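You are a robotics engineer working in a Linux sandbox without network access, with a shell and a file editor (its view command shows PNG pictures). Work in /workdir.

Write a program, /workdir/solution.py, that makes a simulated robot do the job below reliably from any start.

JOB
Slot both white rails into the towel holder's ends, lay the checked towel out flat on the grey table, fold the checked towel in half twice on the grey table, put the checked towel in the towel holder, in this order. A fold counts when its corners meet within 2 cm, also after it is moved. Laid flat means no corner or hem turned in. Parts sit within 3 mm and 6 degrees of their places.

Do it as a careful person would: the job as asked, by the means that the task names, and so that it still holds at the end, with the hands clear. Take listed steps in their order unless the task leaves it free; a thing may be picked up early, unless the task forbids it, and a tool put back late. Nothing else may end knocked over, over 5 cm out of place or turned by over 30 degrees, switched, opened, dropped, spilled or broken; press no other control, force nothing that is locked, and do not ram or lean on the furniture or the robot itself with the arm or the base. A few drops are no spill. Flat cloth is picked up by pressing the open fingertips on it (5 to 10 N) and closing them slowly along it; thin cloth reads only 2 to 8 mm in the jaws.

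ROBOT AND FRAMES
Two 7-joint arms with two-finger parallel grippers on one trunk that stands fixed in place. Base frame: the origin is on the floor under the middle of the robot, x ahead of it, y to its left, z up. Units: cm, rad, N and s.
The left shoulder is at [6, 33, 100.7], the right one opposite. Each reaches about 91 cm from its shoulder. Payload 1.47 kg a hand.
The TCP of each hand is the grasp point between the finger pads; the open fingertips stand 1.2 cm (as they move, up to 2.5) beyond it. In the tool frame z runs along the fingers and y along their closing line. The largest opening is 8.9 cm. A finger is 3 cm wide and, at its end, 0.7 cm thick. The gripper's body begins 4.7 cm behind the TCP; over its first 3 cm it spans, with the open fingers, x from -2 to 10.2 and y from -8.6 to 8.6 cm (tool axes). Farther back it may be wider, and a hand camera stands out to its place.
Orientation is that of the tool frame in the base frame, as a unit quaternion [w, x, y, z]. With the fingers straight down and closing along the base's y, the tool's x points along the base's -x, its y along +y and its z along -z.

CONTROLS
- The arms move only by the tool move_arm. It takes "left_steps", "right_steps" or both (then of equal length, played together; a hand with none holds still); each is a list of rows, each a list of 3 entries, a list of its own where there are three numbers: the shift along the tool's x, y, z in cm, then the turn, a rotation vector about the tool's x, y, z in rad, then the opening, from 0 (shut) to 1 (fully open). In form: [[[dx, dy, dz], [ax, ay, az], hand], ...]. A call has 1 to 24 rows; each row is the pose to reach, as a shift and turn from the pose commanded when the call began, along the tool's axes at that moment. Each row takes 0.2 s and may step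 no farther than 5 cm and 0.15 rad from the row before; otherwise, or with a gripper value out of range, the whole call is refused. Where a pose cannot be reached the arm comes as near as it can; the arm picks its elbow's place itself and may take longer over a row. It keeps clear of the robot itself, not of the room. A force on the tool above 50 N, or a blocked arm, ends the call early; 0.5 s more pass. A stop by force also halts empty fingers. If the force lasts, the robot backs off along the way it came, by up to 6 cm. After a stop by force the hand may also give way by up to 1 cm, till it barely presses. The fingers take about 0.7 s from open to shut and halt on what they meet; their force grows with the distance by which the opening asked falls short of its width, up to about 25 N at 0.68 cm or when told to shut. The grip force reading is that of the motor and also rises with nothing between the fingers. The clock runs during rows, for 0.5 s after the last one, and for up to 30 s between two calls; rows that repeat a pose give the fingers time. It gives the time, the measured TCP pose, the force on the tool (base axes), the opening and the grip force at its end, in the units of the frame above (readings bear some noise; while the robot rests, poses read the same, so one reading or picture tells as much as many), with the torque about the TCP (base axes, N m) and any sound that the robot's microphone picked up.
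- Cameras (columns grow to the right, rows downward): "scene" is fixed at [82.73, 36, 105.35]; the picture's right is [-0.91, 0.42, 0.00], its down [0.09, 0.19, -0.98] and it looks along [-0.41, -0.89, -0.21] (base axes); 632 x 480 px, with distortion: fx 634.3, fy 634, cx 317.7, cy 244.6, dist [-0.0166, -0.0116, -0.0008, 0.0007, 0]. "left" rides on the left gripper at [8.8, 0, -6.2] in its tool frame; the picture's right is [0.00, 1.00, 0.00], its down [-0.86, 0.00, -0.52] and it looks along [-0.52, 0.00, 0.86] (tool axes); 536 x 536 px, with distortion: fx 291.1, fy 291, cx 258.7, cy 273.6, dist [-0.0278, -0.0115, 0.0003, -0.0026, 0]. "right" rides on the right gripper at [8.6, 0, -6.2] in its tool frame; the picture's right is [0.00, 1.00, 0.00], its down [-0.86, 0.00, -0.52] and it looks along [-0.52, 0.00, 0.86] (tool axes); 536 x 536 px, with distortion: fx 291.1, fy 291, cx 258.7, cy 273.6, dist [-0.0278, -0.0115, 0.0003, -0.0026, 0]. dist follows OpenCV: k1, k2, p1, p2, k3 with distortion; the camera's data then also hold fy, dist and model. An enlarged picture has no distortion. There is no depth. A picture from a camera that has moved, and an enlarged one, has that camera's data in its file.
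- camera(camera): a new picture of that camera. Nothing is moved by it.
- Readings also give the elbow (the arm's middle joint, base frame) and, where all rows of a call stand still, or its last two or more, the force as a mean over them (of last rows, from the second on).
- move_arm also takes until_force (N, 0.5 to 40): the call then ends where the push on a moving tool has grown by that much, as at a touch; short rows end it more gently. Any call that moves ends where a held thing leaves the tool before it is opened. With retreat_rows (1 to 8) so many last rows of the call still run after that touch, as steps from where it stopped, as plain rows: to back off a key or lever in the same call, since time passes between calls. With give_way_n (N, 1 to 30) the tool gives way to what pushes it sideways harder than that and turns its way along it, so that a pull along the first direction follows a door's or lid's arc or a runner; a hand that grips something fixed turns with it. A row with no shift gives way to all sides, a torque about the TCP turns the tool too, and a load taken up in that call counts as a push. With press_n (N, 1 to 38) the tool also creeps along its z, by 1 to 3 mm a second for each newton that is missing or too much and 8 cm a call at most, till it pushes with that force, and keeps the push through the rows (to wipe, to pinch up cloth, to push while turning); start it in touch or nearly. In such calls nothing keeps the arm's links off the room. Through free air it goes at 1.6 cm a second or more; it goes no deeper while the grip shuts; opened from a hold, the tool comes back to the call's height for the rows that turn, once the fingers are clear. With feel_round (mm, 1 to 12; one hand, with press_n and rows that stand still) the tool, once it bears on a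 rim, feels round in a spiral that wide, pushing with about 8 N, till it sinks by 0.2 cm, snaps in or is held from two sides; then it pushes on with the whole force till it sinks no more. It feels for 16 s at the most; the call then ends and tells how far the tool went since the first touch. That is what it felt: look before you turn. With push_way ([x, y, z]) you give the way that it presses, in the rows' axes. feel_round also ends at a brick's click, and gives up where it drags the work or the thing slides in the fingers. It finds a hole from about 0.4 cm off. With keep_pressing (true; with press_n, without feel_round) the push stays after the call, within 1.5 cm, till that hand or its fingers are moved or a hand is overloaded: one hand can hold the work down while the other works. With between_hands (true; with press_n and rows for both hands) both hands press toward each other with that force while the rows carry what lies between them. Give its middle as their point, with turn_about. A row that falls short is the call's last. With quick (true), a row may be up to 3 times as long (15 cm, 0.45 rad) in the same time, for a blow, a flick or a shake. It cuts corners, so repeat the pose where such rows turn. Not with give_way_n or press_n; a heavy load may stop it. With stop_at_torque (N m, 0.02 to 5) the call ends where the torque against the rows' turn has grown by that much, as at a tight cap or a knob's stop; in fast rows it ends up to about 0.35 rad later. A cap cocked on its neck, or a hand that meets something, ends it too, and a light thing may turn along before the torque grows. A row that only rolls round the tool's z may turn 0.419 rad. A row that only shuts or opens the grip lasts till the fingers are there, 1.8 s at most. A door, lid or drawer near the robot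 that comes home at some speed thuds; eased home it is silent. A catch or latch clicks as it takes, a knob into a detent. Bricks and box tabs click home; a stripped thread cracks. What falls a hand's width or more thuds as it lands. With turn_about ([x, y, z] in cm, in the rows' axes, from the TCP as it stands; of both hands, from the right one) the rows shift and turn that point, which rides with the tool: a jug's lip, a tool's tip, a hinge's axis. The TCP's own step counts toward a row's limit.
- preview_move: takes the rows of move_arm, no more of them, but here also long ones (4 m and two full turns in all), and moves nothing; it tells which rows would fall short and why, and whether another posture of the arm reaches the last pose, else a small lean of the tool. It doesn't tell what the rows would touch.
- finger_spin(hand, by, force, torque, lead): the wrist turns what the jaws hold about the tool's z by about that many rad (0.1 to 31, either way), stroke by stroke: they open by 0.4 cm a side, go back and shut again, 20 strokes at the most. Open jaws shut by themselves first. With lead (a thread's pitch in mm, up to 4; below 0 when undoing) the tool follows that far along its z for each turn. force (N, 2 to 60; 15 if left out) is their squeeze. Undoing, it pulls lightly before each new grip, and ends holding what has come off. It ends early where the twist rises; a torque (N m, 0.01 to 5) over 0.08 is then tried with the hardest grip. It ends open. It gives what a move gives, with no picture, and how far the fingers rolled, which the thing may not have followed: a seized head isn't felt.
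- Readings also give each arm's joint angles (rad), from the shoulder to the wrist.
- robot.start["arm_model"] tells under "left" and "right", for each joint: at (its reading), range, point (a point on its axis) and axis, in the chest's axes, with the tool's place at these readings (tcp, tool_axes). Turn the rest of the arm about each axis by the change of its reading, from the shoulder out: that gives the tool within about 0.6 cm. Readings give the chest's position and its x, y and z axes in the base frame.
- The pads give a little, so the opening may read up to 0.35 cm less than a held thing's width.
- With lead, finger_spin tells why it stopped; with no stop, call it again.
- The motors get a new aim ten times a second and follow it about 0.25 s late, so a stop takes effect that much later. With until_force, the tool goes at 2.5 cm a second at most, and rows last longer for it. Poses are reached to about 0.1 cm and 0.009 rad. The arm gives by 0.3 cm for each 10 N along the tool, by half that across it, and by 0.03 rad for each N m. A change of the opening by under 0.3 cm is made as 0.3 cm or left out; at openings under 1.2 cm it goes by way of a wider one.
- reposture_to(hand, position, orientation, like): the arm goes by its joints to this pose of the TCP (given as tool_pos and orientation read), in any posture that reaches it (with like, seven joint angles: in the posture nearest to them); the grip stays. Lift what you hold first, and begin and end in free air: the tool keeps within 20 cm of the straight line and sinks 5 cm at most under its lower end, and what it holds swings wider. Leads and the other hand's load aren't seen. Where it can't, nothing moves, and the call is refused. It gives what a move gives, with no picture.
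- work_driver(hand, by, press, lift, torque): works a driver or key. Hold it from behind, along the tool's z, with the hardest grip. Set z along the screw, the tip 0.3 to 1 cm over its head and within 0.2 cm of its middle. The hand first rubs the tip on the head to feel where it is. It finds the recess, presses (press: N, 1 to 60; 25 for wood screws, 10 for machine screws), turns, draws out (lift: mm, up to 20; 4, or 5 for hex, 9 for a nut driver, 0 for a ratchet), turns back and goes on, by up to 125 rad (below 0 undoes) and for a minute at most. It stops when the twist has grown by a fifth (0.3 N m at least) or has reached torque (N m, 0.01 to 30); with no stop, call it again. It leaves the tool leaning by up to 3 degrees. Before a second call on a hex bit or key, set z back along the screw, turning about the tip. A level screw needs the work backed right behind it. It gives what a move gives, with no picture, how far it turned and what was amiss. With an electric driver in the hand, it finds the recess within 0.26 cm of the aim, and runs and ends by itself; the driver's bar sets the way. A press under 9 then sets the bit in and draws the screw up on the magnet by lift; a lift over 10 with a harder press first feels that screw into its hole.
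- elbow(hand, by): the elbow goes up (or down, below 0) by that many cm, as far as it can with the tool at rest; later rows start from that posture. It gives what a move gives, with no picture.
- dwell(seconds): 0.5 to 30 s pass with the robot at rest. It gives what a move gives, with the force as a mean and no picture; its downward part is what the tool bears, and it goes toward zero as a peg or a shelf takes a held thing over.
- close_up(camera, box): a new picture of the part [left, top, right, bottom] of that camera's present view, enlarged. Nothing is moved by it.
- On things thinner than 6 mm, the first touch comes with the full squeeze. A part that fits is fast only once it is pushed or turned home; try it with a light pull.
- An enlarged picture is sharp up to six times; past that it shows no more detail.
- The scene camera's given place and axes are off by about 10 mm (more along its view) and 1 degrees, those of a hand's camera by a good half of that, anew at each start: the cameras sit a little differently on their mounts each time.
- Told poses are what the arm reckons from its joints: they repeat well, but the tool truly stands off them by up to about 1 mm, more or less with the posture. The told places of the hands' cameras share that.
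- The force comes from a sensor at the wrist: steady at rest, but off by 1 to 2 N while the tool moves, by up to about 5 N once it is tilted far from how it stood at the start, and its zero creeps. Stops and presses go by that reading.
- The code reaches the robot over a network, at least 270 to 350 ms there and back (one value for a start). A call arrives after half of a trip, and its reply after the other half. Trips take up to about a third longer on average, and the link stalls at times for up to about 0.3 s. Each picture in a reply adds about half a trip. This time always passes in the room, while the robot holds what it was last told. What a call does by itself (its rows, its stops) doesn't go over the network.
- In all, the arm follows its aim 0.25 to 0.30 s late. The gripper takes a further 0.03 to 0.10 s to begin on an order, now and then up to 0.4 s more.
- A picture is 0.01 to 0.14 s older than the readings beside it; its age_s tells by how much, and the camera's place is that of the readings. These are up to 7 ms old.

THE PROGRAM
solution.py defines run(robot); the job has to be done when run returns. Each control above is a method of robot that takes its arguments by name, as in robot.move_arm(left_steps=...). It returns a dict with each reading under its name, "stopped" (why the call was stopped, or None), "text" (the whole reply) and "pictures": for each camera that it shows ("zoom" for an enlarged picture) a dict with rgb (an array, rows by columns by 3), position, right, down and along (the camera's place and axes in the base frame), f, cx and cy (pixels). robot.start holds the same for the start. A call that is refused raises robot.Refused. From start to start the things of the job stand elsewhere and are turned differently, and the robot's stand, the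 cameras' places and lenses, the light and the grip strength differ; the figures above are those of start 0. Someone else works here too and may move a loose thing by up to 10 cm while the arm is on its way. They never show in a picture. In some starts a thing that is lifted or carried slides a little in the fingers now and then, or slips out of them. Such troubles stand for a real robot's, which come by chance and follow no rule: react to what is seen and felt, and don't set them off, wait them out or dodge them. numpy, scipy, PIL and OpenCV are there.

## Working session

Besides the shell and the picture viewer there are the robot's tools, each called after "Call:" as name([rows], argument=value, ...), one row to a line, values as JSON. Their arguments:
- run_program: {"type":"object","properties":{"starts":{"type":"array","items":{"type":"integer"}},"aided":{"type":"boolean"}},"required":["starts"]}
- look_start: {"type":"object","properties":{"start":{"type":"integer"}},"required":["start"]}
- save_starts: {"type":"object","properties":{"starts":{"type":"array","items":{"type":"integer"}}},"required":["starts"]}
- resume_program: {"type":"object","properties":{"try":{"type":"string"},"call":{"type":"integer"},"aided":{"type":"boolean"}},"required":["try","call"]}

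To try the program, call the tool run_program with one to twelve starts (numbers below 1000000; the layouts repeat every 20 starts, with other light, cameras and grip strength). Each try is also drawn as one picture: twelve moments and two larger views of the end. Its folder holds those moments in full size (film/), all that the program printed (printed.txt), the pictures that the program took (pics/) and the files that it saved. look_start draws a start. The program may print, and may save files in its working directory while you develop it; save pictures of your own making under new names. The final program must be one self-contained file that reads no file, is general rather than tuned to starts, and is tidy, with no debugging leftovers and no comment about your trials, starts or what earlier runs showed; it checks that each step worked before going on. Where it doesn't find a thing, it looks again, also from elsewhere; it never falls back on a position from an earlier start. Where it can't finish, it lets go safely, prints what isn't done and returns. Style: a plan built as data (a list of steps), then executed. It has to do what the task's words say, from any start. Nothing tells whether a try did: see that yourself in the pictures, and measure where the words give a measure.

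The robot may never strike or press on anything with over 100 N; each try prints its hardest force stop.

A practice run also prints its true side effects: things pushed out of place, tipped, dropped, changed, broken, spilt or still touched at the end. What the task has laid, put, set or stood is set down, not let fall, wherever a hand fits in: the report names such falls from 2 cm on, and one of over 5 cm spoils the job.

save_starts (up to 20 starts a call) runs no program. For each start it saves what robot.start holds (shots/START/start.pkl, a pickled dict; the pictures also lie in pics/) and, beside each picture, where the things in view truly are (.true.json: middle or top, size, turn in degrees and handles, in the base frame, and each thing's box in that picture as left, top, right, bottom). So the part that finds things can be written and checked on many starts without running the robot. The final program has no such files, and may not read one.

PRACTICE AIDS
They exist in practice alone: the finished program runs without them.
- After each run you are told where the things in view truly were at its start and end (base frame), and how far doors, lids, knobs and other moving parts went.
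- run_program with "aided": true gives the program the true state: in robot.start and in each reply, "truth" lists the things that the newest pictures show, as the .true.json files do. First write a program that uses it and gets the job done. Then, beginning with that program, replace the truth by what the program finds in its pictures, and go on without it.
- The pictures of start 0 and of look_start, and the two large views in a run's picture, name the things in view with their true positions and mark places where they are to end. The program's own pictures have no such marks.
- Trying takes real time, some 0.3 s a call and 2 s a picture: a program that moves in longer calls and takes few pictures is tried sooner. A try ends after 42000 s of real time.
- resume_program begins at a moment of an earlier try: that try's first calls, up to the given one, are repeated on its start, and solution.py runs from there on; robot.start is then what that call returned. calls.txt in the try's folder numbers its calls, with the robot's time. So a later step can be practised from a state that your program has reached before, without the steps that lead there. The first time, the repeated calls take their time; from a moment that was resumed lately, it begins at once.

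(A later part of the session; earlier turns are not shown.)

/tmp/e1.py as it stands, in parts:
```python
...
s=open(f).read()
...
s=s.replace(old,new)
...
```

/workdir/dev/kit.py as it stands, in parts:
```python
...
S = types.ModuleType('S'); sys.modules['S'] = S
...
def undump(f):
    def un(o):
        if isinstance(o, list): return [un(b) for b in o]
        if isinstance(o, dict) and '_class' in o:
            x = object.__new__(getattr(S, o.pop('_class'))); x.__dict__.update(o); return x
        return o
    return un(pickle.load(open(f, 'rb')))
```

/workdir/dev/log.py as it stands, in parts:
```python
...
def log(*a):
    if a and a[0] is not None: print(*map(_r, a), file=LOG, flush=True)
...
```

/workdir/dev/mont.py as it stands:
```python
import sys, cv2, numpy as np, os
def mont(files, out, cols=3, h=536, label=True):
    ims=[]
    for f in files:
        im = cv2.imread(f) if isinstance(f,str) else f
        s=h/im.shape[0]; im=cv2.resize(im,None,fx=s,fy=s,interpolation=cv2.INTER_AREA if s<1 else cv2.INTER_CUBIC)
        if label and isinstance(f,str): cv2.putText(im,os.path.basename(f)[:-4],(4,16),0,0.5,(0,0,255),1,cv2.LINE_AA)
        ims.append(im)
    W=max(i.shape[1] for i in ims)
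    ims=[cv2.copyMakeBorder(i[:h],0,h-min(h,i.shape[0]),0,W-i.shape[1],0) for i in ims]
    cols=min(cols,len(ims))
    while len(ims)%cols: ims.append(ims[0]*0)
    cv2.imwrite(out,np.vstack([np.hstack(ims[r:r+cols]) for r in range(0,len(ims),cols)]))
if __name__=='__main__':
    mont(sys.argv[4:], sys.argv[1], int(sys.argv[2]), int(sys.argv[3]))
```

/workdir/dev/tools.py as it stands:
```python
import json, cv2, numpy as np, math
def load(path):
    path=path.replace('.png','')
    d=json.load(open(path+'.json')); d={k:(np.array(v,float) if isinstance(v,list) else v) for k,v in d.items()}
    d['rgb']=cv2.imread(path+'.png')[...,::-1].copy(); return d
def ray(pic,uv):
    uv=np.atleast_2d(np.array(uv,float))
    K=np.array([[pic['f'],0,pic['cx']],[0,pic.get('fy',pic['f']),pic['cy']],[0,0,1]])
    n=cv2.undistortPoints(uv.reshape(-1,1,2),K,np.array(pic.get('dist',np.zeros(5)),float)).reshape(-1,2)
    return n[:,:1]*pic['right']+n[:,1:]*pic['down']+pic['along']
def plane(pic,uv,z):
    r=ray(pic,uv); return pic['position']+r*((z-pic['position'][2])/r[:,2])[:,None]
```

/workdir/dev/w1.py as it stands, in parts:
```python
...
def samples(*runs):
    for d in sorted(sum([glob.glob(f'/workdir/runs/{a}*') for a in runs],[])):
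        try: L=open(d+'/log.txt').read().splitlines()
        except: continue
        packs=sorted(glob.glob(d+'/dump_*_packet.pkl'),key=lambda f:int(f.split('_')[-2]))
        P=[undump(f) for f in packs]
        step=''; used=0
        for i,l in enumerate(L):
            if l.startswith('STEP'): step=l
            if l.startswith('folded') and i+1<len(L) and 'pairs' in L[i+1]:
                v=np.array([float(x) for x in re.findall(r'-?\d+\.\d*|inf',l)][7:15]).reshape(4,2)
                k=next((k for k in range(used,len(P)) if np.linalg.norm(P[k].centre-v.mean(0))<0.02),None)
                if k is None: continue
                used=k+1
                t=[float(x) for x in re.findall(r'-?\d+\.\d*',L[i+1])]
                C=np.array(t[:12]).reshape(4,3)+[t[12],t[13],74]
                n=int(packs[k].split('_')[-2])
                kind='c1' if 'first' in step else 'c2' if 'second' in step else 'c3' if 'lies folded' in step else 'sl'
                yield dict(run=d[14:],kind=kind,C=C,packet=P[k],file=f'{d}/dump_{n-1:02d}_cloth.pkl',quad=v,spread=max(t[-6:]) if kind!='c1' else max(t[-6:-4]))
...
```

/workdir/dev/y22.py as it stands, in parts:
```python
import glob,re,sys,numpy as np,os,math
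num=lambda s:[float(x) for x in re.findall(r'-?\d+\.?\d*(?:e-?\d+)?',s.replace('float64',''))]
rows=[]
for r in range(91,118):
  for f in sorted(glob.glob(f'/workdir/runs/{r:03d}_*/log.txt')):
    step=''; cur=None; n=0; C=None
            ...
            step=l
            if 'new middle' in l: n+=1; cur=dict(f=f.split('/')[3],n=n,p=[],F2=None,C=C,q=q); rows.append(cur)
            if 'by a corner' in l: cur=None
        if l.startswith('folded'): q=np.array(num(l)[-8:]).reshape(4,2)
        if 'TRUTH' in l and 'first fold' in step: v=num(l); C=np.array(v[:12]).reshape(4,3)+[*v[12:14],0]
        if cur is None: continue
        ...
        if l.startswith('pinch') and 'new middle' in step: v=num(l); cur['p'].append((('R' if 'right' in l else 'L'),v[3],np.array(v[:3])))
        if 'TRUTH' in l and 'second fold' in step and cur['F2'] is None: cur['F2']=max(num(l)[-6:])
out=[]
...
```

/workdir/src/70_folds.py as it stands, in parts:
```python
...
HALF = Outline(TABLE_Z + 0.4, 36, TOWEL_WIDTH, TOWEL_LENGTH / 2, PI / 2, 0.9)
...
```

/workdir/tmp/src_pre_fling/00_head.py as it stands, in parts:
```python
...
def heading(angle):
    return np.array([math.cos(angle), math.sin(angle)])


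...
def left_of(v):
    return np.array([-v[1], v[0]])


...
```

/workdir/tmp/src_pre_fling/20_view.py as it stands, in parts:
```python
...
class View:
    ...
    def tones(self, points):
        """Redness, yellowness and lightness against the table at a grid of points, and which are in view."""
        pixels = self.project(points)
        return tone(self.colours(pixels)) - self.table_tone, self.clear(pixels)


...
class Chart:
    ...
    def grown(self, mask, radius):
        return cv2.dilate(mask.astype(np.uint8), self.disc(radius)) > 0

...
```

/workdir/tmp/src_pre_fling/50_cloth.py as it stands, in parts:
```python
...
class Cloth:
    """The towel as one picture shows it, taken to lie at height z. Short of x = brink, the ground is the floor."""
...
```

```bash
cd /workdir; cat src/50_cloth.py | sed -n 1,260p; cat dev/kit.py
```

```text
# ---------------------------------------------------------------- seeing the towel and the free table

TOWEL_LENGTH, TOWEL_WIDTH = 47.2, 33.2
CLOTH_Z = TABLE_Z + 0.2
OUTLINE_STEP = 0.15
TRUE_CORNER = 1.5
CHECK_SIZE = 5.93
DEEP_SHADE = -0.8
Stripes = collections.namedtuple("Stripes", "corner ways offsets stray")


def is_yellow(tones):
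    return (tones[..., 1] > 0.38) & (tones[..., 1] > 1.9 * tones[..., 0])


def fit_line(points):
    """A point on the line through the points, its direction from the first to the last, and their scatter."""
    middle = points.mean(0)
    _, spread, ways = np.linalg.svd(points - middle, full_matrices=False)
    return middle, ways[0] * math.copysign(1.0, ways[0] @ (points[-1] - points[0])), spread[1] / math.sqrt(len(points))


def crossing(one, other):
    """Where two lines, each a point and a direction, meet."""
    return one[0] + one[1] * ((other[0] - one[0]) @ left_of(other[1])) / (one[1] @ left_of(other[1]) + 1e-9)


def side_lengths(corners):
    return np.linalg.norm(corners - np.roll(corners, -1, 0), axis=1)


@dataclass
class Corner:
    """A pointed place of the towel's outline; its edges lead anticlockwise and clockwise from the tip.

    The lower the flaw, the more it looks like a true corner that lies flat.
    """
    tip: np.ndarray
    edges: np.ndarray
    flaw: float

    @property
    def inward(self):
        return unit(self.edges.sum(0))


class Cloth:
    """The towel as one picture shows it, taken to lie at height z. Short of x = brink, the ground is the floor."""

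    def __init__(self, view, near, brink, z=CLOTH_Z):
        self.chart = chart = Chart(near, 42, 0.14)
        self.tones, seen = chart.draw(view, z)
        self.yellow = is_yellow(self.tones) & seen
        self.yellow &= (self.tones[..., 2] > DEEP_SHADE) | (ndimage.gaussian_filter(1.0 * self.yellow, 2) > 0.45)
        warmth = ndimage.gaussian_filter(self.tones[..., 0] + self.tones[..., 1], 0.7)
        light, share = (ndimage.gaussian_filter(layer, 7) for layer in (self.tones[..., 2] * self.yellow, 1.0 * self.yellow))
        striped = ((warmth > 0.13) & (self.tones[..., 0] < 0.18) & ((self.tones[..., 2] + 0.25) * share > light) &
                   chart.grown(self.yellow, 1.2) & seen & (chart.points[..., 0] > brink + 1))
        mask = (striped | self.yellow) & (warmth > cv2.dilate(warmth, chart.disc(0.3)) / 2)
        patches = chart.patches(chart.tidy(mask, 0.55, 0.15), 25)
        if not patches:
            raise Trouble("the towel is not in sight")
        self.mask = ndimage.binary_fill_holes(patches[0])
        self.area = self.mask.sum() * chart.cell**2
        self.centre = chart.points[self.mask].mean(0)
        self.unseen = chart.grown(~seen, 0.8)
        self.cut_at = chart.points[self.mask & self.unseen]
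        self.outline = self._trace()

    def _trace(self):
        """Evenly spaced points round the towel, anticlockwise."""
        contour = max(cv2.findContours(self.mask.astype(np.uint8), cv2.RETR_EXTERNAL, cv2.CHAIN_APPROX_NONE)[0], key=len)
        points = ndimage.gaussian_filter1d(self.chart.place(contour[:, 0]), 1.2, axis=0, mode="wrap")
        if cv2.contourArea(points.astype(np.float32), oriented=True) < 0:
            points = points[::-1]
        run = np.concatenate([[0], np.cumsum(np.linalg.norm(np.diff(points, axis=0), axis=1))])
        return np.stack([np.interp(np.arange(0, run[-1], OUTLINE_STEP), run, column) for column in points.T], axis=1)

    def at(self, layer, points):
        column, row = np.moveaxis(np.clip(self.chart.pixel(points).round().astype(int), 0, self.chart.size - 1), -1, 0)
        return layer[row, column]

    def corners(self):
        """The pointed places of the outline, the most corner-like first."""
        span = round(2.5 / OUTLINE_STEP)
        before, after = self.outline - np.roll(self.outline, span, 0), np.roll(self.outline, -span, 0) - self.outline
        turns = np.arctan2(before[:, 0] * after[:, 1] - before[:, 1] * after[:, 0], (before * after).sum(1))
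        peaks = np.flatnonzero((turns > 0.7) & (turns == ndimage.maximum_filter1d(turns, 2 * span, mode="wrap")))
        return sorted((self._corner(k) for k in peaks if not self.at(self.unseen, self.outline[k])),
                      key=lambda corner: corner.flaw)

    def _corner(self, index):
        """A true corner is square and sharp, and holds one plain, evenly lit check with a stripe on each side."""
        steps = np.arange(round(0.7 / OUTLINE_STEP), round(5.5 / OUTLINE_STEP))
        lines = [fit_line(self.outline.take(index + side * steps, axis=0, mode="wrap")) for side in (1, -1)]
        edges, tip = np.array([line[1] for line in lines]), self.outline[index]
        bluntness = np.linalg.norm(crossing(*lines) - tip)
        if bluntness < 1.2:
            tip = crossing(*lines)
        grid = tip + np.moveaxis(np.meshgrid(*[np.arange(1.2, 6.7, 0.2)] * 2, indexing="ij"), 0, -1) @ edges
        yellow, light = self.at(self.yellow, grid), self.at(self.tones[..., 2], grid)
        flaws = [abs(edges[0] @ edges[1]) / 0.4, max(line[2] for line in lines) / 0.3, bluntness / 1.5,
                 (1 - yellow[:12, :12].mean()) / 0.2, light[:12, :12].std() / 0.15,
                 yellow[12:, :12].mean(1).min(), yellow[:12, 12:].mean(0).min()]
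        return Corner(tip, edges, float(np.linalg.norm(flaws)))

    def tip_toward(self, way):
        """The most corner-like place at the end of the towel that reaches farthest this way."""
        tip = self.outline[np.argmax(self.outline @ way)]
        for corner in self.corners():
            if (tip - corner.tip) @ way < (6 if corner.flaw < TRUE_CORNER else 1.5):
                return corner
        around = self.chart.points[self.mask]
        inward = angle_of(around[np.linalg.norm(around - tip, axis=1) < 6].mean(0) - tip)
        return Corner(tip, np.array([heading(inward - PI / 4), heading(inward + PI / 4)]), 3.0)

    def side_line(self, start, way, length):
        """The line that fits the outline beside a stretch from start along way, and how far the outline covers that."""
        offsets = self.outline - start
        along = offsets @ way
        near = np.flatnonzero((along > 1) & (along < length) & (abs(offsets @ left_of(way)) < 0.7 + 0.12 * along))
        if len(near) < 10:
            return (start, way, math.inf), 0.0
        return fit_line(self.outline[near[np.argsort(along[near])]]), len(near) * OUTLINE_STEP

    def hem_toward(self, way):
        """The middle of a hem that lies open this way, facing outward, or None. Its corners may be turned in a little."""
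        for corner, side in itertools.product(self.corners(), (1, -1)):
            along = corner.edges[0 if side > 0 else 1]
            if corner.flaw > TRUE_CORNER + 1 or side * left_of(along) @ way > -0.75:
                continue
            (point, along, scatter), covered = self.side_line(corner.tip, along, TOWEL_WIDTH - 6)
            outward = -side * left_of(along)
            start = point + along * ((corner.tip - point) @ along)
            band = (self.outline[abs((self.outline - start) @ outward + 4) < 4] - start) @ along
            first = max(band.min(), -2) if corner.flaw > 1 else 0
            log("hem?", corner.tip, corner.flaw, scatter, covered, band.max() - first)
            if scatter < 0.75 and covered > TOWEL_WIDTH - 12 and -3.5 < band.max() - first - TOWEL_WIDTH < 1.5:
                return Spot(start + along * (first + TOWEL_WIDTH / 2), angle_of(outward))
        return None

    def gap_to(self, point):
        return np.linalg.norm(self.outline - point, axis=1).min()

    def quadrangle(self):
        """The corners of the four-sided figure that fits the outline, anticlockwise from the start of a long side.

        Also gives how far the outline strays from that figure.
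        """
        corners = rectangle(*self.chart.box_round(self.mask))
        for _ in range(3):
            lines = []
            for start, end in zip(corners, np.roll(corners, -1, 0)):
                along = (self.outline - start) @ unit(end - start)
                aside = abs((self.outline - start) @ left_of(unit(end - start)))
                near = (along > 1.5) & (along < np.linalg.norm(end - start) - 1.5) & (aside < 4)
                if near.sum() < 10:
                    return corners, math.inf
                lines.append(fit_line(self.outline[near]))
            corners = np.array([crossing(lines[k - 1], lines[k]) for k in range(4)])
        border = np.concatenate([np.linspace(start, end, 40) for start, end in zip(corners, np.roll(corners, -1, 0))])
        gaps = np.linalg.norm(border[:, None] - self.outline, axis=2)
        return corners, max(gaps.min(1).max(), gaps.min(0).max() - 0.3)

    def stripes(self, ahead):
        """The two sets of stripes near the outline's corner that lies ahead and to the right.

        Each set has a way that leads inward across it, and an offset from that corner. stray is the white area that is in neither.
        """
        chart, corners, yellowness = self.chart, self.quadrangle()[0], self.tones[..., 1]
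        corner = corners[np.argmax(corners @ heading(ahead - PI / 4))]
        near = ~chart.grown(~self.mask, 1.0) & (np.linalg.norm(chart.points - corner, axis=-1) < 19)
        white = chart.points[near & (yellowness < 0.6 * np.median(yellowness[self.mask]))] - corner
        ways, offsets = np.zeros((2, 2)), np.zeros(2)
        for k, inward in enumerate((ahead + PI, ahead + PI / 2)):
            trials = [heading(inward + turn) for turn in np.linspace(-0.12, 0.12, 49)]
            counts = np.array([np.histogram(white @ way % CHECK_SIZE, 120, (0, CHECK_SIZE))[0] for way in trials], float)
            best, place = np.unravel_index(ndimage.gaussian_filter1d(counts, 6, mode="wrap").argmax(), counts.shape)
            ways[k], offsets[k] = trials[best], (place + 0.5) / 120 * CHECK_SIZE
        off_stripe = abs((white @ ways.T - offsets + CHECK_SIZE / 2) % CHECK_SIZE - CHECK_SIZE / 2).min(1) > 0.7
        return Stripes(corner, ways, offsets, off_stripe.sum() * chart.cell**2)


@dataclass
class Spot:
    """A place on the table with a direction that counts as ahead."""
    centre: np.ndarray
    angle: float

    def at(self, ahead, left=0.0):
        return self.centre + ahead * heading(self.angle) + left * left_of(heading(self.angle))

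    def moved(self, ahead, left=0.0):
        return Spot(self.at(ahead, left), self.angle)

    def locate(self, point):
        """How far ahead and to the left a point lies."""
        offset = np.asarray(point)[:2] - self.centre
        return offset @ heading(self.angle), offset @ left_of(heading(self.angle))

    def border(self, behind, ahead, right, left):
        corners = [self.at(-behind, -right), self.at(ahead, -right), self.at(ahead, left), self.at(-behind, left)]
        return np.concatenate([np.linspace(corners[k - 1], corners[k], 24) for k in range(4)])


class Table:
    """Where the table top is free, as far as it has been seen."""

    def __init__(self, views, near, holder):
        self.chart = chart = Chart(near, 52, 0.5)
        seen_at_all, taken = np.zeros((2, chart.size, chart.size), bool)
        edges = []
        for view in views:
            tones, seen = chart.draw(view)
            towel = chart.grown(chart.tidy(is_yellow(tones) & seen, 1.0, 0.5), 2.0)
            taken |= seen & ~towel & (np.linalg.norm(tones[..., :2], axis=-1) > 0.17)
            seen_at_all |= seen
            edges += self._edges(tones, seen & ~towel, near)
        if not edges:
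            raise Trouble("the table's edge is not in sight")
        self.edge = max(edges)
        taken = chart.tidy(taken, 1.0, 1.0) | ~seen_at_all
        box = chart.fill(rectangle(holder.centre, holder.angle, *HOLDER_SIZE[:2]))
        brink = chart.points[..., 0] < self.edge
        tall = taken & seen_at_all & ~chart.grown(box, 6) & ~chart.grown(brink, 2)
        self._to = {"anything": self._distances(taken | box | brink), "low things": self._distances(tall | box),
                    "tall things": self._distances(tall)}

    def _edges(self, tones, seen, near):
        """The x of every long, sharp step between the robot and the given place; the last is the table's edge."""
        steps = np.linalg.norm(tones[3:] - tones[:-3], axis=-1)
        steps = ndimage.maximum_filter1d(steps, 3, axis=0)
        usable = seen[3:] & seen[:-3] & (abs(self.chart.points[3:, :, 1] - near[1]) < 22)
        return [x for x, row, use in zip(self.chart.points[:, 0, 0], steps, usable)
                if x < near[0] - 10 and use.sum() > 50 and np.percentile(row[use], 35) > 0.12]

    def _distances(self, taken):
        return self.chart.cell * (ndimage.distance_transform_edt(~taken) - ndimage.distance_transform_edt(taken))

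    def room(self, points, to="anything"):
        """How far the points are from things on the table; "anything" takes in the table's edge."""
        column, row = np.moveaxis(np.clip(self.chart.pixel(points).round().astype(int), 0, self.chart.size - 1), -1, 0)
        return self._to[to][row, column]

    def spots(self, turns, zones, spans):
        """Places for a piece of work, the best first, each well apart from the ones before.

        turns is the range of their direction, against the mean direction of the two arms. Each zone names what
        to keep clear of, by how much, and how far the work extends behind, ahead, to the right and to the left.
        Each span names a point of the robot, a point ahead and to the left of the spot, and a range of distances.
        """
        centres = self.chart.points[::2, ::2].reshape(-1, 2)
        centres = centres[self.room(centres) > 8]
        natural = np.mean([np.arctan2(*(centres - SHOULDER[hand][:2]).T[::-1]) for hand in HANDS], axis=0)
        angles, costs = np.radians(np.arange(-60, 61, 4)), []
        for angle in angles:
            spot = Spot(np.zeros(2), angle)
            cost = 150 * excess(angle - natural, *turns)**2 + 3 * (angle - natural - np.mean(turns))**2
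            for to, wanted, extent in zones:
                cost += 40 * np.maximum(1 - self.room(centres[:, None] + spot.border(*extent), to).min(1) / wanted, 0)**2
import os, sys, glob, json, pickle, importlib.util, types, time
sys.path.insert(0, '/workdir/dev')
import numpy as np, cv2
from tools import load
from mont import mont
from lay import things
S = types.ModuleType('S'); sys.modules['S'] = S
exec(compile(''.join(open(f).read() for f in sorted(glob.glob('/workdir/src/*.py'))), 'src', 'exec'), S.__dict__)
def sdir(s): return f'/workdir/runs/023_start{s}' if s < 9 else f'/workdir/runs/024_start{s}'
def views(d, mount=None, cam='right'):
    mount = np.zeros(6) if mount is None else mount
    return [S.View(load(f), mount) for f in sorted(glob.glob(d + f'/pics/*_{cam}.png')) if '/000_' not in f]
np.set_printoptions(precision=2, suppress=True, linewidth=170)
def _r(a): return round(float(a), 2) if isinstance(a, float) else [_r(b) for b in a] if isinstance(a, (list, tuple)) else a
S.log = lambda *a: print(*map(_r, a)); S.dump = lambda *a: None
def undump(f):
    def un(o):
        if isinstance(o, list): return [un(b) for b in o]
        if isinstance(o, dict) and '_class' in o:
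            x = object.__new__(getattr(S, o.pop('_class'))); x.__dict__.update(o); return x
        return o
    return un(pickle.load(open(f, 'rb')))
```

```bash
cd /workdir/dev; cat > y23.py <<'E'
from kit import *
import re, math
from multiprocessing import Pool
S.log=lambda *a:None
num=lambda s:[float(x) for x in re.findall(r'-?\d+\.?\d*(?:e-?\d+)?',s.replace('float64',''))]
rows=[]
for r in range(102,118):
  for f in sorted(glob.glob(f'/workdir/runs/{r:03d}_*/log.txt')):
    step=''; cur=None; n=0; C=None; k=-1
    for l in open(f).read().splitlines():
        if l.startswith('STEP'):
            step=l
            if 'new middle' in l: n+=1; cur=dict(f=f.split('/')[3],n=n,p=[],F2=None,C=C,q=q,k=k); rows.append(cur)
            if 'by a corner' in l: cur=None
        if l.startswith('folded'): q=np.array(num(l)[-8:]).reshape(4,2); k+=1
        if 'TRUTH' in l and 'first fold' in step: v=num(l); C=np.array(v[:12]).reshape(4,3)+[*v[12:14],0]
        if cur is None: continue
        if l.startswith('crease'): cur['c']=num(l)
        if l.startswith('pinch') and 'new middle' in step: v=num(l); cur['p'].append((('R' if 'right' in l else 'L'),v[3],np.array(v[:3])))
        if 'TRUTH' in l and 'second fold' in step and cur['F2'] is None: cur['F2']=max(num(l)[-6:])
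def one(r):
    L=[p for p in r['p'] if p[0]=='L']; R=[p for p in r['p'] if p[0]=='R']
    if not L or r['C'] is None or r['n']>1: return
    a=math.radians(r['c'][2]); h=S.heading(a); l=S.left_of(h); c=np.array(r['c'][:2])
    C=r['C']; u=(C[:,:2]-c)@h
    hems=[(0,1),(2,3)]; hems.sort(key=lambda p:C[list(p),2].sum()); low,top=[list(p) for p in hems]
    d='/workdir/runs/'+r['f']; P=sorted(glob.glob(d+'/dump_*_packet.pkl'))[r['k']]; i=int(P.split('dump_')[1][:2])
    view,where=undump(d+'/dump_%02d_cloth.pkl'%(i-1)); cl=S.Cloth(view,where,0,S.HALF.ground)
    pts=cl.chart.points-c; U=pts@h; W=pts@l; y=cl.tones[...,1]; wt=np.clip(0.8*np.median(y[cl.mask])-y,0,None)*(~cl.chart.grown(~cl.mask,0.8))
    st=[]
    for w0 in (8,0,-8):
        m=(abs(W-w0)<3.5)&(abs(U)<1.5)&~cl.chart.grown(~cl.mask,0.8)
        b=np.arange(-1.5,1.5,.1); prof=np.array([np.median(wt[m&(abs(U-x)<.1)]) for x in b]); st.append((prof*b).sum()/(prof.sum()+1e-9))
    return (L[0][1],'%s R%.2f(%d) L%.2f F2 %s | true top mid %.2f low %.2f | stripe L %.2f M %.2f R %.2f | handL %.2f handR %.2f | p-top %.2f p-stripe %.2f | R-stripe %.2f'%(r['f'],R[0][1],len(R),L[0][1],r['F2'],u[top].mean(),u[low].mean(),*st,(L[0][2][:2]-c)@h,(R[0][2][:2]-c)@h,(L[0][2][:2]-c)@h-u[top].mean(),(L[0][2][:2]-c)@h-st[0],(R[0][2][:2]-c)@h-st[2]))
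with Pool(8) as p: out=[o for o in p.map(one,rows) if o]
for o in sorted(out): print(o[1])
E
time python3 y23.py
```

```text
105_start346 R0.41(1) L0.24 F2 None | true top mid -0.03 low 1.06 | stripe L -0.50 M -0.48 R -0.40 | handL -0.22 handR 0.22 | p-top -0.19 p-stripe 0.28 | R-stripe 0.62
114_start399 R0.32(2) L0.24 F2 4.4 | true top mid -0.19 low 2.91 | stripe L -0.73 M -0.58 R -0.45 | handL -0.08 handR 0.16 | p-top 0.12 p-stripe 0.65 | R-stripe 0.61
114_start403 R0.41(1) L0.27 F2 3.1 | true top mid -0.20 low -0.67 | stripe L -0.31 M -0.36 R -0.43 | handL -0.12 handR 0.16 | p-top 0.07 p-stripe 0.19 | R-stripe 0.59
105_start338 R0.40(1) L0.28 F2 5.0 | true top mid -0.63 low 0.08 | stripe L -0.57 M -0.59 R -0.50 | handL -0.23 handR 0.26 | p-top 0.40 p-stripe 0.34 | R-stripe 0.76
111_start364 R0.43(1) L0.29 F2 None | true top mid -0.03 low 0.27 | stripe L -0.43 M -0.44 R -0.44 | handL -0.10 handR 0.21 | p-top -0.07 p-stripe 0.33 | R-stripe 0.65
114_start388 R0.37(1) L0.31 F2 None | true top mid -0.19 low 0.43 | stripe L -0.58 M -0.46 R -0.38 | handL -0.14 handR 0.19 | p-top 0.05 p-stripe 0.44 | R-stripe 0.57
102_start335 R0.40(1) L0.40 F2 2.5 | true top mid -0.07 low -0.40 | stripe L -0.44 M -0.37 R -0.36 | handL 0.07 handR 0.07 | p-top 0.14 p-stripe 0.51 | R-stripe 0.43
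105_start337 R0.36(1) L0.43 F2 1.3 | true top mid -0.02 low -0.25 | stripe L -0.24 M -0.32 R -0.46 | handL -0.22 handR 0.21 | p-top -0.19 p-stripe 0.03 | R-stripe 0.66
105_start339 R0.36(1) L0.43 F2 1.6 | true top mid 0.01 low -0.44 | stripe L -0.42 M -0.46 R -0.47 | handL -0.22 handR 0.17 | p-top -0.22 p-stripe 0.20 | R-stripe 0.64
111_start370 R0.41(1) L0.43 F2 1.4 | true top mid -0.02 low -0.46 | stripe L -0.35 M -0.39 R -0.47 | handL -0.10 handR 0.22 | p-top -0.08 p-stripe 0.24 | R-stripe 0.68
114_start398 R0.42(1) L0.46 F2 1.2 | true top mid -0.16 low 0.10 | stripe L 0.34 M 0.39 R 0.44 | handL -0.21 handR 0.22 | p-top -0.05 p-stripe -0.56 | R-stripe -0.22
111_start366 R0.35(1) L0.47 F2 1.3 | true top mid 0.38 low 0.14 | stripe L -0.31 M -0.34 R -0.38 | handL -0.22 handR 0.16 | p-top -0.60 p-stripe 0.10 | R-stripe 0.54
105_start341 R0.40(1) L0.48 F2 2.2 | true top mid 0.35 low -0.27 | stripe L -0.36 M -0.39 R -0.41 | handL -0.13 handR 0.23 | p-top -0.49 p-stripe 0.23 | R-stripe 0.64
102_start330 R0.19(2) L0.51 F2 3.7 | true top mid 0.63 low 0.14 | stripe L -0.32 M -0.35 R -0.40 | handL -0.14 handR -0.01 | p-top -0.77 p-stripe 0.18 | R-stripe 0.40
105_start342 R0.35(1) L0.51 F2 1.1 | true top mid -0.35 low -0.49 | stripe L -0.43 M -0.46 R -0.54 | handL -0.24 handR 0.25 | p-top 0.11 p-stripe 0.19 | R-stripe 0.79
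114_start389 R0.31(2) L0.51 F2 1.9 | true top mid 0.15 low -0.03 | stripe L -0.26 M -0.40 R -0.46 | handL -0.15 handR 0.28 | p-top -0.30 p-stripe 0.11 | R-stripe 0.74
111_start367 R0.36(1) L0.52 F2 1.5 | true top mid 0.17 low -0.17 | stripe L -0.36 M -0.30 R -0.34 | handL -0.22 handR 0.19 | p-top -0.39 p-stripe 0.14 | R-stripe 0.53
117_start452 R0.44(1) L0.52 F2 1.3 | true top mid 0.10 low -0.35 | stripe L -0.33 M -0.37 R -0.41 | handL -0.30 handR 0.14 | p-top -0.39 p-stripe 0.03 | R-stripe 0.55
102_start325 R0.20(2) L0.53 F2 1.7 | true top mid 0.34 low -0.01 | stripe L 0.41 M 0.40 R 0.44 | handL -0.00 handR 0.00 | p-top -0.34 p-stripe -0.42 | R-stripe -0.44
105_start340 R0.40(1) L0.53 F2 None | true top mid -0.25 low 1.00 | stripe L -0.52 M -0.52 R -0.47 | handL -0.27 handR 0.19 | p-top -0.03 p-stripe 0.24 | R-stripe 0.66
105_start345 R0.36(1) L0.53 F2 1.4 | true top mid 0.17 low -0.04 | stripe L -0.37 M -0.44 R -0.48 | handL -0.23 handR 0.18 | p-top -0.39 p-stripe 0.14 | R-stripe 0.66
105_start344 R0.44(1) L0.56 F2 1.2 | true top mid 0.07 low -0.12 | stripe L -0.45 M -0.42 R -0.41 | handL -0.21 handR 0.21 | p-top -0.28 p-stripe 0.24 | R-stripe 0.62
117_start456 R0.40(1) L0.59 F2 1.2 | true top mid -0.12 low -0.37 | stripe L -0.42 M -0.39 R -0.41 | handL -0.36 handR 0.26 | p-top -0.24 p-stripe 0.06 | R-stripe 0.67
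102_start327 R0.40(1) L0.60 F2 1.5 | true top mid 0.22 low -0.32 | stripe L 0.62 M 0.50 R 0.40 | handL -0.17 handR -0.02 | p-top -0.39 p-stripe -0.79 | R-stripe -0.42
105_start343 R0.36(1) L0.60 F2 1.2 | true top mid 0.02 low -0.39 | stripe L -0.42 M -0.46 R -0.46 | handL -0.24 handR 0.17 | p-top -0.27 p-stripe 0.18 | R-stripe 0.63
105_start347 R0.40(1) L0.60 F2 2.0 | true top mid 0.17 low -0.52 | stripe L -0.23 M -0.32 R -0.45 | handL -0.09 handR 0.15 | p-top -0.26 p-stripe 0.15 | R-stripe 0.60
114_start386 R0.39(1) L0.60 F2 1.0 | true top mid 0.14 low -0.47 | stripe L -0.38 M -0.41 R -0.46 | handL -0.18 handR 0.30 | p-top -0.32 p-stripe 0.19 | R-stripe 0.76
117_start440 R0.41(1) L0.60 F2 1.0 | true top mid -0.06 low -0.40 | stripe L -0.40 M -0.41 R -0.40 | handL -0.31 handR 0.21 | p-top -0.26 p-stripe 0.09 | R-stripe 0.62
117_start441 R0.40(1) L0.60 F2 1.2 | true top mid -0.07 low -0.34 | stripe L -0.44 M -0.42 R -0.42 | handL -0.31 handR 0.19 | p-top -0.23 p-stripe 0.13 | R-stripe 0.60
114_start387 R0.45(1) L0.61 F2 1.1 | true top mid 0.03 low -0.01 | stripe L -0.42 M -0.40 R -0.38 | handL -0.15 handR 0.08 | p-top -0.18 p-stripe 0.27 | R-stripe 0.45
117_start458 R0.48(1) L0.61 F2 1.9 | true top mid 0.12 low -0.55 | stripe L -0.30 M -0.38 R -0.39 | handL -0.22 handR 0.25 | p-top -0.34 p-stripe 0.08 | R-stripe 0.64
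102_start332 R0.40(1) L0.64 F2 1.9 | true top mid 0.38 low -0.37 | stripe L -0.38 M -0.40 R -0.44 | handL -0.29 handR 0.12 | p-top -0.67 p-stripe 0.09 | R-stripe 0.55
114_start390 R0.35(1) L0.64 F2 1.8 | true top mid 0.40 low -0.09 | stripe L -0.29 M -0.33 R -0.38 | handL -0.14 handR 0.11 | p-top -0.54 p-stripe 0.15 | R-stripe 0.50
114_start402 R0.43(1) L0.65 F2 1.9 | true top mid -0.27 low -0.55 | stripe L -0.44 M -0.51 R -0.54 | handL -0.13 handR 0.24 | p-top 0.15 p-stripe 0.32 | R-stripe 0.79
117_start446 R0.46(1) L0.65 F2 1.0 | true top mid -0.06 low -0.24 | stripe L -0.36 M -0.35 R -0.42 | handL -0.27 handR 0.18 | p-top -0.21 p-stripe 0.09 | R-stripe 0.60
102_start324 R0.36(1) L0.68 F2 1.4 | true top mid 0.20 low -0.08 | stripe L -0.42 M -0.42 R -0.48 | handL -0.20 handR -0.01 | p-top -0.40 p-stripe 0.22 | R-stripe 0.47
102_start334 R0.24(2) L0.69 F2 1.8 | true top mid 0.12 low -0.17 | stripe L -0.35 M -0.39 R -0.45 | handL -0.23 handR -0.06 | p-top -0.35 p-stripe 0.12 | R-stripe 0.40
114_start396 R0.36(1) L0.72 F2 2.0 | true top mid 0.02 low 0.43 | stripe L -0.39 M -0.46 R -0.47 | handL -0.14 handR 0.16 | p-top -0.16 p-stripe 0.25 | R-stripe 0.63
117_start451 R0.36(1) L1.20 F2 None | true top mid 0.37 low -0.08 | stripe L -0.28 M -0.36 R -0.38 | handL -0.39 handR 0.18 | p-top -0.76 p-stripe -0.11 | R-stripe 0.56
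117_start442 R0.35(1) L1.25 F2 None | true top mid 0.31 low -0.08 | stripe L -0.36 M -0.49 R -0.53 | handL -0.31 handR 0.14 | p-top -0.62 p-stripe 0.05 | R-stripe 0.67
111_start361 R0.35(1) L1.27 F2 None | true top mid 0.20 low -0.28 | stripe L -0.37 M -0.41 R -0.43 | handL -0.21 handR 0.17 | p-top -0.41 p-stripe 0.15 | R-stripe 0.60
117_start443 R0.36(1) L1.27 F2 None | true top mid 0.30 low -0.15 | stripe L -0.25 M -0.35 R -0.40 | handL -0.36 handR 0.14 | p-top -0.66 p-stripe -0.11 | R-stripe 0.54
102_start329 R0.20(2) L1.28 F2 None | true top mid 0.44 low -0.12 | stripe L -0.34 M -0.44 R -0.48 | handL -0.45 handR -0.00 | p-top -0.89 p-stripe -0.12 | R-stripe 0.47
117_start447 R0.35(1) L1.29 F2 None | true top mid 0.25 low -0.12 | stripe L -0.31 M -0.37 R -0.36 | handL -0.37 handR 0.23 | p-top -0.62 p-stripe -0.07 | R-stripe 0.60
real	0m4.647s
user	0m7.722s
sys	0m0.812s
```

```bash
cd /workdir; sed -n '/^class View/,$p' src/20_view.py; grep -n "def calibrate" -A32 src/40_rails.py; grep -n "def fit" -A40 src/30_holder.py | head -120
```

```text
class View:
    """A picture of a hand camera. mount (a turn and a shift in the camera's axes) corrects its stated place."""

    def __init__(self, picture, mount, hand_open=True):
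        self.hand_open = hand_open
        self.rgb = np.asarray(picture["rgb"])
        self.mount = mount
        self.stated_place = np.array(picture["position"], float)
        self.stated_axes = np.array([picture["right"], picture["down"], picture["along"]], float).T
        self.focal = np.array([picture["f"], picture.get("fy", picture["f"])], float)
        self.middle = np.array([picture["cx"], picture["cy"]], float)
        self.dist = np.array(picture.get("dist", np.zeros(5)), float)
        tones = tone(self.rgb[:int(self.middle[1]):4, ::4].astype(np.float32)).reshape(-1, 3)
        pale = tones[(tones[:, 0] < 0.13) & (abs(tones[:, 1] - 0.1) < 0.17) & (tones[:, 2] > 4.4)]
        self.table_tone = np.median(pale if len(pale) else tones, axis=0)

    def pose(self, mount=None):
        mount = self.mount if mount is None else mount
        return (self.stated_place + self.stated_axes @ mount[3:],
                self.stated_axes @ Rotation.from_rotvec(mount[:3]).as_matrix())

    def project(self, points, mount=None):
        place, axes = self.pose(mount)
        local = (points - place) @ axes
        x, y = np.moveaxis(np.clip(local[..., :2] / np.maximum(local[..., 2:], 1e-3), -1.3, 1.3), -1, 0)
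        k1, k2, p1, p2, k3 = self.dist
        r2 = x * x + y * y
        scale = 1 + r2 * (k1 + r2 * (k2 + r2 * k3))
        bent = np.stack([x * scale + 2 * p1 * x * y + p2 * (r2 + 2 * x * x),
                         y * scale + p1 * (r2 + 2 * y * y) + 2 * p2 * x * y], axis=-1)
        return bent * self.focal + self.middle

    def clear(self, pixels):
        """Which pixels lie inside the picture and beside the hand."""
        height, width = self.rgb.shape[:2]
        x, y = np.moveaxis((pixels - self.middle) / self.focal, -1, 0)
        inside = (pixels > 2).all(-1) & (pixels[..., 0] < width - 3) & (pixels[..., 1] < height - 3)
        above, beside = (0.22, abs(x) < 0.27) if self.hand_open else (0.13, (abs(x) < 0.14) | (abs(x) > 0.42))
        return inside & ((y < above) | (beside & (y < 0.62)))

    def colours(self, pixels):
        pixels = pixels.astype(np.float32)
        return cv2.remap(self.rgb.astype(np.float32), pixels[..., 0], pixels[..., 1], cv2.INTER_LINEAR,
                         borderMode=cv2.BORDER_REPLICATE)

    def tones(self, points):
        """Redness, yellowness and lightness against the table at a grid of points, and which are in view."""
        pixels = self.project(points)
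        return tone(self.colours(pixels)) - self.table_tone, self.clear(pixels)


class Eye:
    """The right hand's camera."""

    def __init__(self, arms):
        self.arms = arms
        self.mount = np.zeros(6)

    def snap(self):
        picture = self.arms.call("camera", camera="right")["pictures"]["right"]
        return View(picture, self.mount, self.arms.width("right") > 8)

    @staticmethod
    def aim_at(target, distance, yaw):
        """A pose that has the target amid the clear part of the picture, as steeply as the arm can."""
        for slant in np.arange(0.0, 1.0, 0.05):
            lean = -CLEAR_TILT * heading(yaw) + slant * outward("right", target)
            axes = orientation(yaw, lean)
            pos = np.asarray(target) - axes @ (distance * CLEAR_WAY + LENS)
            if stretch("right", pos, axes) <= WRIST_RANGE:
                break
        return Aim(pos, yaw, FULL_GAP, lean)

    def look(self, target, distance, yaw=PI / 2):
        """A picture of the target, from as near to the chosen pose as the arm comes."""
        leg = {"right": self.aim_at(at_height(target, TABLE_Z), distance, yaw)}
        try:
            self.arms.go(leg, rest=1)
        except OutOfReach:
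            self.arms.park(["right"])
            with contextlib.suppress(OutOfReach):
                self.arms.go(leg, rest=1)
        return self.snap()


class Chart:
    """A square grid over the table, for pictures redrawn as if from straight above. Rows run along x."""

    def __init__(self, centre, half, cell):
        self.cell = cell
        self.origin = np.asarray(centre, float)[:2] - half
        self.size = int(2 * half / cell) + 1
        self.points = self.origin + cell * np.moveaxis(np.indices((self.size, self.size)), 0, -1)

    def draw(self, view, z=TABLE_Z):
        return view.tones(at_height(self.points, z))

    def place(self, pixels):
        """Table coordinates of OpenCV points."""
        return self.origin + self.cell * np.asarray(pixels, float)[..., ::-1]

    def pixel(self, points):
        return ((np.asarray(points, float)[..., :2] - self.origin) / self.cell)[..., ::-1]

    def disc(self, radius):
        size = 2 * max(1, round(radius / self.cell)) + 1
        return cv2.getStructuringElement(cv2.MORPH_ELLIPSE, (size, size))

    def tidy(self, mask, close, clean):
        """The mask with gaps up to one radius closed and specks up to the other removed."""
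        mask = cv2.morphologyEx(mask.astype(np.uint8), cv2.MORPH_CLOSE, self.disc(close))
        return cv2.morphologyEx(mask, cv2.MORPH_OPEN, self.disc(clean)) > 0

    def grown(self, mask, radius):
        return cv2.dilate(mask.astype(np.uint8), self.disc(radius)) > 0

    def patches(self, mask, least_area):
        """The connected parts of a mask, largest first."""
        labels, count = ndimage.label(mask)
        areas = np.bincount(labels.ravel(), minlength=count + 1)[1:] * self.cell**2
        return [labels == k + 1 for k in np.argsort(-areas) if areas[k] >= least_area]

    def box_round(self, mask):
        """Centre, direction of the long side, length and width of the least rectangle round a mask."""
        corners = cv2.boxPoints(cv2.minAreaRect(self.points[mask].astype(np.float32))).astype(float)
        short, long = sorted([corners[1] - corners[0], corners[2] - corners[1]], key=np.linalg.norm)
        return corners.mean(0), angle_of(long), np.linalg.norm(long), np.linalg.norm(short)

    def fill(self, polygon):
        mask = np.zeros((self.size, self.size), np.uint8)
        cv2.fillPoly(mask, [np.int32(np.round(self.pixel(polygon) * 16))], 1, shift=4)
        return mask > 0


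58:    def calibrate(self):
59-        """Finds how the camera really sits on its mount, from pictures of the holder taken all round."""
60-        views = [self.view_from_above()]
61-        bodies = [self.holder] + spot_rails(views[0], self.holder)
62-        centre = self.holder.centre[:2]
63-        for turn, distance, aside in ((-PI / 2, 30, 0), (-0.3, 42, 11), (0.3, 42, -11), (PI / 2, 24, 0)):
64-            yaw = easy_yaw("right", centre) + turn
65-            views.append(self.eye.look(centre + aside * left_of(heading(yaw)), distance, yaw))
66-        bodies, mount, shares = fit_bodies(views, bodies, np.zeros(6), True, (20, 12, 6, 3, 2, 2))
67-        log("calibrated", mount, shares, bodies[0].centre, math.degrees(bodies[0].angle))
68-        if shares[0] < 0.55 or max(abs(mount) / MOUNT_SPREAD) > 4:
69-            raise Trouble("the pictures of the towel holder do not agree")
70-        self.eye.mount, self.holder = mount, bodies[0]
71-
72-    def inspect(self):
73-        """Looks where the holder is, whether the rails pushed home are still there, and where loose ones are.
74-
75-        A loose rail that lies across the holder or near an end comes first, since it is in the other's way.
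76-        """
77-        self.overview = self.view_from_above()
78-        self.holder, share = locate_holder(self.overview, self.holder)
79-        if share < 0.4:
80-            raise Trouble("the towel holder's outline could not be made out")
81-        self.filled = [end for end in self.filled if is_seated(self.overview, self.holder, end)]
82-        self.loose = sorted(spot_rails(self.overview, self.holder, self.filled), reverse=True,
83-                            key=lambda rail: abs(math.sin(rail.angle - self.holder.angle)) + abs(self.holder.to_local(rail.centre)[0]) / 20)
84-        log("inspect", share, self.holder.centre, self.filled, [self.holder.to_local(b.centre) for b in self.loose])
85-
86-    def choose_way(self):
87-        """Which slot the first loose rail goes to, the wall that the camera is to be over, and the yaw to grip with.
88-
89-        The turn on the way is to pass by the other rail, and the wrist is to stay well within its range.
90-        """
249:def fit_bodies(views, bodies, mount, calibrate=False, reaches=(8, 4, 2, 2)):
250-    """Shifts and turns the bodies on the table till their outlines fit the pictures.
251-
252-    With calibrate, the camera's mount is fitted too. Gives the bodies, the mount, and for each body the
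253-    share of its outline that was found in its place.
254-    """
255-    scale = np.concatenate([body.play for body in bodies] + [MOUNT_SPREAD * calibrate])
256-    free = scale > 0
257-    for reach in reaches:
258-        matches = [match_edges(view, mount, bodies, reach) for view in views]
259-
260-        def unpack(values):
261-            changes = np.zeros(len(scale))
262-            changes[free] = values * scale[free]
263-            return [body.moved(change) for body, change in zip(bodies, changes.reshape(-1, 6))], mount + changes[-6:]
264-
265-        def misses(values):
266-            moved, trial = unpack(values)
267-            return [np.concatenate([np.sum((view.project(body.to_world(found[k][0]), trial) - found[k][1]) *
268-                                           found[k][2], 1) for view, found in zip(views, matches)])
269-                    for k, body in enumerate(moved)]
270-
271-        def cost(values):
272-            miss = np.concatenate(misses(values))
273-            return np.concatenate([miss / (1 + (8 * miss / reach)**2)**0.25, 0.2 * reach * values,
274-                                   math.sqrt(2 * reach) * unpack(values)[1] / MOUNT_SPREAD])
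275-
276-        values = optimize.least_squares(cost, np.zeros(free.sum()), max_nfev=20).x
277-        shares = [np.sum(abs(miss) < 1.4) / max(12, sum(found[k][3] for found in matches))
278-                  for k, miss in enumerate(misses(values))]
279-        bodies, mount = unpack(values)
280-    return bodies, mount, shares
281-
282-
```

```bash
cd /workdir; python3 - <<'E'
import glob,re,sys,numpy as np,os,math
np.set_printoptions(precision=2,suppress=True)
num=lambda s:[float(x) for x in re.findall(r'-?\d+\.?\d*(?:e-?\d+)?',s.replace('float64',''))]
A=[]
for r in (105,111,114,117):
  for f in sorted(glob.glob(f'/workdir/runs/{r:03d}_*/log.txt')):
    step=''; e1=e2=None
    for l in open(f).read().splitlines():
        if l.startswith('STEP'): step=l
        if l.startswith('folded'): q=np.array(num(l)[-8:]).reshape(4,2)
        if 'TRUTH' in l:
            v=num(l); C=np.array(v[:12]).reshape(4,3)+[*v[12:14],0]
            if 'first fold' in step:
                e2=np.mean([c[:2]-q[np.argmin(np.linalg.norm(q-c[:2],axis=1))] for c in C],0); ok=max(v[-6:-4])<1.0; break
        if l.startswith('flat?'): q=np.array(num(l)[-8:]).reshape(4,2); e1=C[:,:2].mean(0)-q.mean(0)
    if e2 is not None and ok: print(f.split('/')[3],e1,e2); A.append([*e1,*e2])
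A=np.array(A); print(A.mean(0),A.std(0)); print(np.corrcoef(A.T))
E
```

```text
Traceback (most recent call last):
  File "<stdin>", line 15, in <module>
NameError: name 'C' is not defined
```

```bash
cd /workdir; cat > dev/y24.py <<'E'
import glob,re,sys,numpy as np,os,math
np.set_printoptions(precision=2,suppress=True)
num=lambda s:[float(x) for x in re.findall(r'-?\d+\.?\d*(?:e-?\d+)?',s.replace('float64',''))]
A=[]
for r in (102,105,111,114,117):
  for f in sorted(glob.glob(f'/workdir/runs/{r:03d}_*/log.txt')):
    step=''; e1=np.full(2,np.nan); e2=None; C=None
    for l in open(f).read().splitlines():
        if l.startswith('STEP'): step=l
        if l.startswith('folded'): q=np.array(num(l)[-8:]).reshape(4,2)
        if 'TRUTH' in l:
            v=num(l); C=np.array(v[:12]).reshape(4,3)+[*v[12:14],0]
            if 'first fold' in step:
                e2=np.mean([c[:2]-q[np.argmin(np.linalg.norm(q-c[:2],axis=1))] for c in C],0); ok=max(v[-6:-4])<1.0; break
        if l.startswith('flat?') and C is not None: q=np.array(num(l)[-8:]).reshape(4,2); e1=C[:,:2].mean(0)-q.mean(0)
    if e2 is not None and ok: print(f.split('/')[3],e1,e2); A.append([*e1,*e2])
A=np.array(A); print(np.nanmean(A,0),np.nanstd(A,0)); print(np.corrcoef(A[~np.isnan(A[:,0])].T))
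E
python3 dev/y24.py; sed -n 1,30p src/20_view.py
```

```text
102_start324 [ 0.01 -0.06] [0.09 0.01]
102_start325 [ 0.22 -0.04] [ 0.18 -0.02]
102_start327 [-0.01 -0.03] [-0.11  0.01]
102_start329 [0.23 0.11] [ 0.17 -0.03]
102_start330 [ 0.04 -0.23] [ 0.01 -0.48]
102_start332 [0.08 0.06] [-0.04 -0.03]
102_start334 [0.05 0.07] [-0.25 -0.13]
102_start335 [0.1  0.19] [-0.1   0.22]
105_start337 [0.05 0.13] [-0.1   0.11]
105_start339 [-0.26  0.29] [-0.22  0.05]
105_start341 [-0.25 -0.14] [-0.37 -0.2 ]
105_start342 [-0.08  0.32] [-0.36  0.21]
105_start343 [0.44 0.04] [0.07 0.19]
105_start344 [-0.01  0.02] [-0.09 -0.05]
105_start345 [-0.1   0.04] [ 0.   -0.11]
105_start347 [0.11 0.15] [-0.15  0.12]
111_start364 [-0.16 -0.14] [-0.29 -0.4 ]
111_start366 [ 0.07 -0.24] [-0.06 -0.32]
111_start367 [-0.06 -0.35] [-0.02 -0.01]
111_start370 [-0.29  0.25] [-0.19  0.15]
114_start386 [0.07 0.37] [-0.06  0.15]
114_start387 [-0.1  -0.07] [-0.16 -0.08]
114_start389 [-0.22 -0.19] [-0.19 -0.38]
114_start390 [-0.14 -0.15] [-0.16 -0.3 ]
114_start396 [ 0.14 -0.08] [ 0.06 -0.24]
114_start398 [-0.08  0.07] [-0.18 -0.1 ]
114_start402 [-0.07  0.3 ] [-0.52 -0.03]
114_start403 [0.08 0.44] [-0.13  0.41]
117_start440 [-0.05  0.15] [-0.16  0.18]
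117_start441 [-0.08  0.11] [-0.16  0.16]
117_start442 [ 0.1  -0.21] [ 0.01 -0.22]
117_start443 [ 0.12 -0.12] [ 0.06 -0.06]
117_start445 [-0.18  0.11] [-0.27 -0.04]
117_start446 [-0.05  0.21] [-0.2   0.08]
117_start447 [ 0.15 -0.34] [-0.2  -0.15]
117_start451 [ 0.08 -0.21] [ 0.04 -0.15]
117_start452 [-0.21  0.15] [-0.31 -0.02]
117_start456 [-0.06  0.12] [-0.29  0.1 ]
117_start458 [-0.06  0.2 ] [0.1  0.34]
[-0.01  0.03 -0.12 -0.03] [0.15 0.19 0.15 0.2 ]
[[ 1.   -0.13  0.64  0.13]
 [-0.13  1.   -0.29  0.76]
 [ 0.64 -0.29  1.    0.01]
 [ 0.13  0.76  0.01  1.  ]]
# ---------------------------------------------------------------- pictures

LENS = np.array([8.6, 0.0, -6.4])
CLEAR_TILT = 0.27
CLEAR_WAY = np.array([-math.sin(CLEAR_TILT), 0.0, math.cos(CLEAR_TILT)])


def tone(colours):
    red, green, blue = np.moveaxis(np.log(colours + 4.0), -1, 0)
    return np.stack([red - green, green - blue, green], axis=-1)


class View:
    """A picture of a hand camera. mount (a turn and a shift in the camera's axes) corrects its stated place."""

    def __init__(self, picture, mount, hand_open=True):
        self.hand_open = hand_open
        self.rgb = np.asarray(picture["rgb"])
        self.mount = mount
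        self.stated_place = np.array(picture["position"], float)
        self.stated_axes = np.array([picture["right"], picture["down"], picture["along"]], float).T
        self.focal = np.array([picture["f"], picture.get("fy", picture["f"])], float)
        self.middle = np.array([picture["cx"], picture["cy"]], float)
        self.dist = np.array(picture.get("dist", np.zeros(5)), float)
        tones = tone(self.rgb[:int(self.middle[1]):4, ::4].astype(np.float32)).reshape(-1, 3)
        pale = tones[(tones[:, 0] < 0.13) & (abs(tones[:, 1] - 0.1) < 0.17) & (tones[:, 2] > 4.4)]
        self.table_tone = np.median(pale if len(pale) else tones, axis=0)

    def pose(self, mount=None):
        mount = self.mount if mount is None else mount
```

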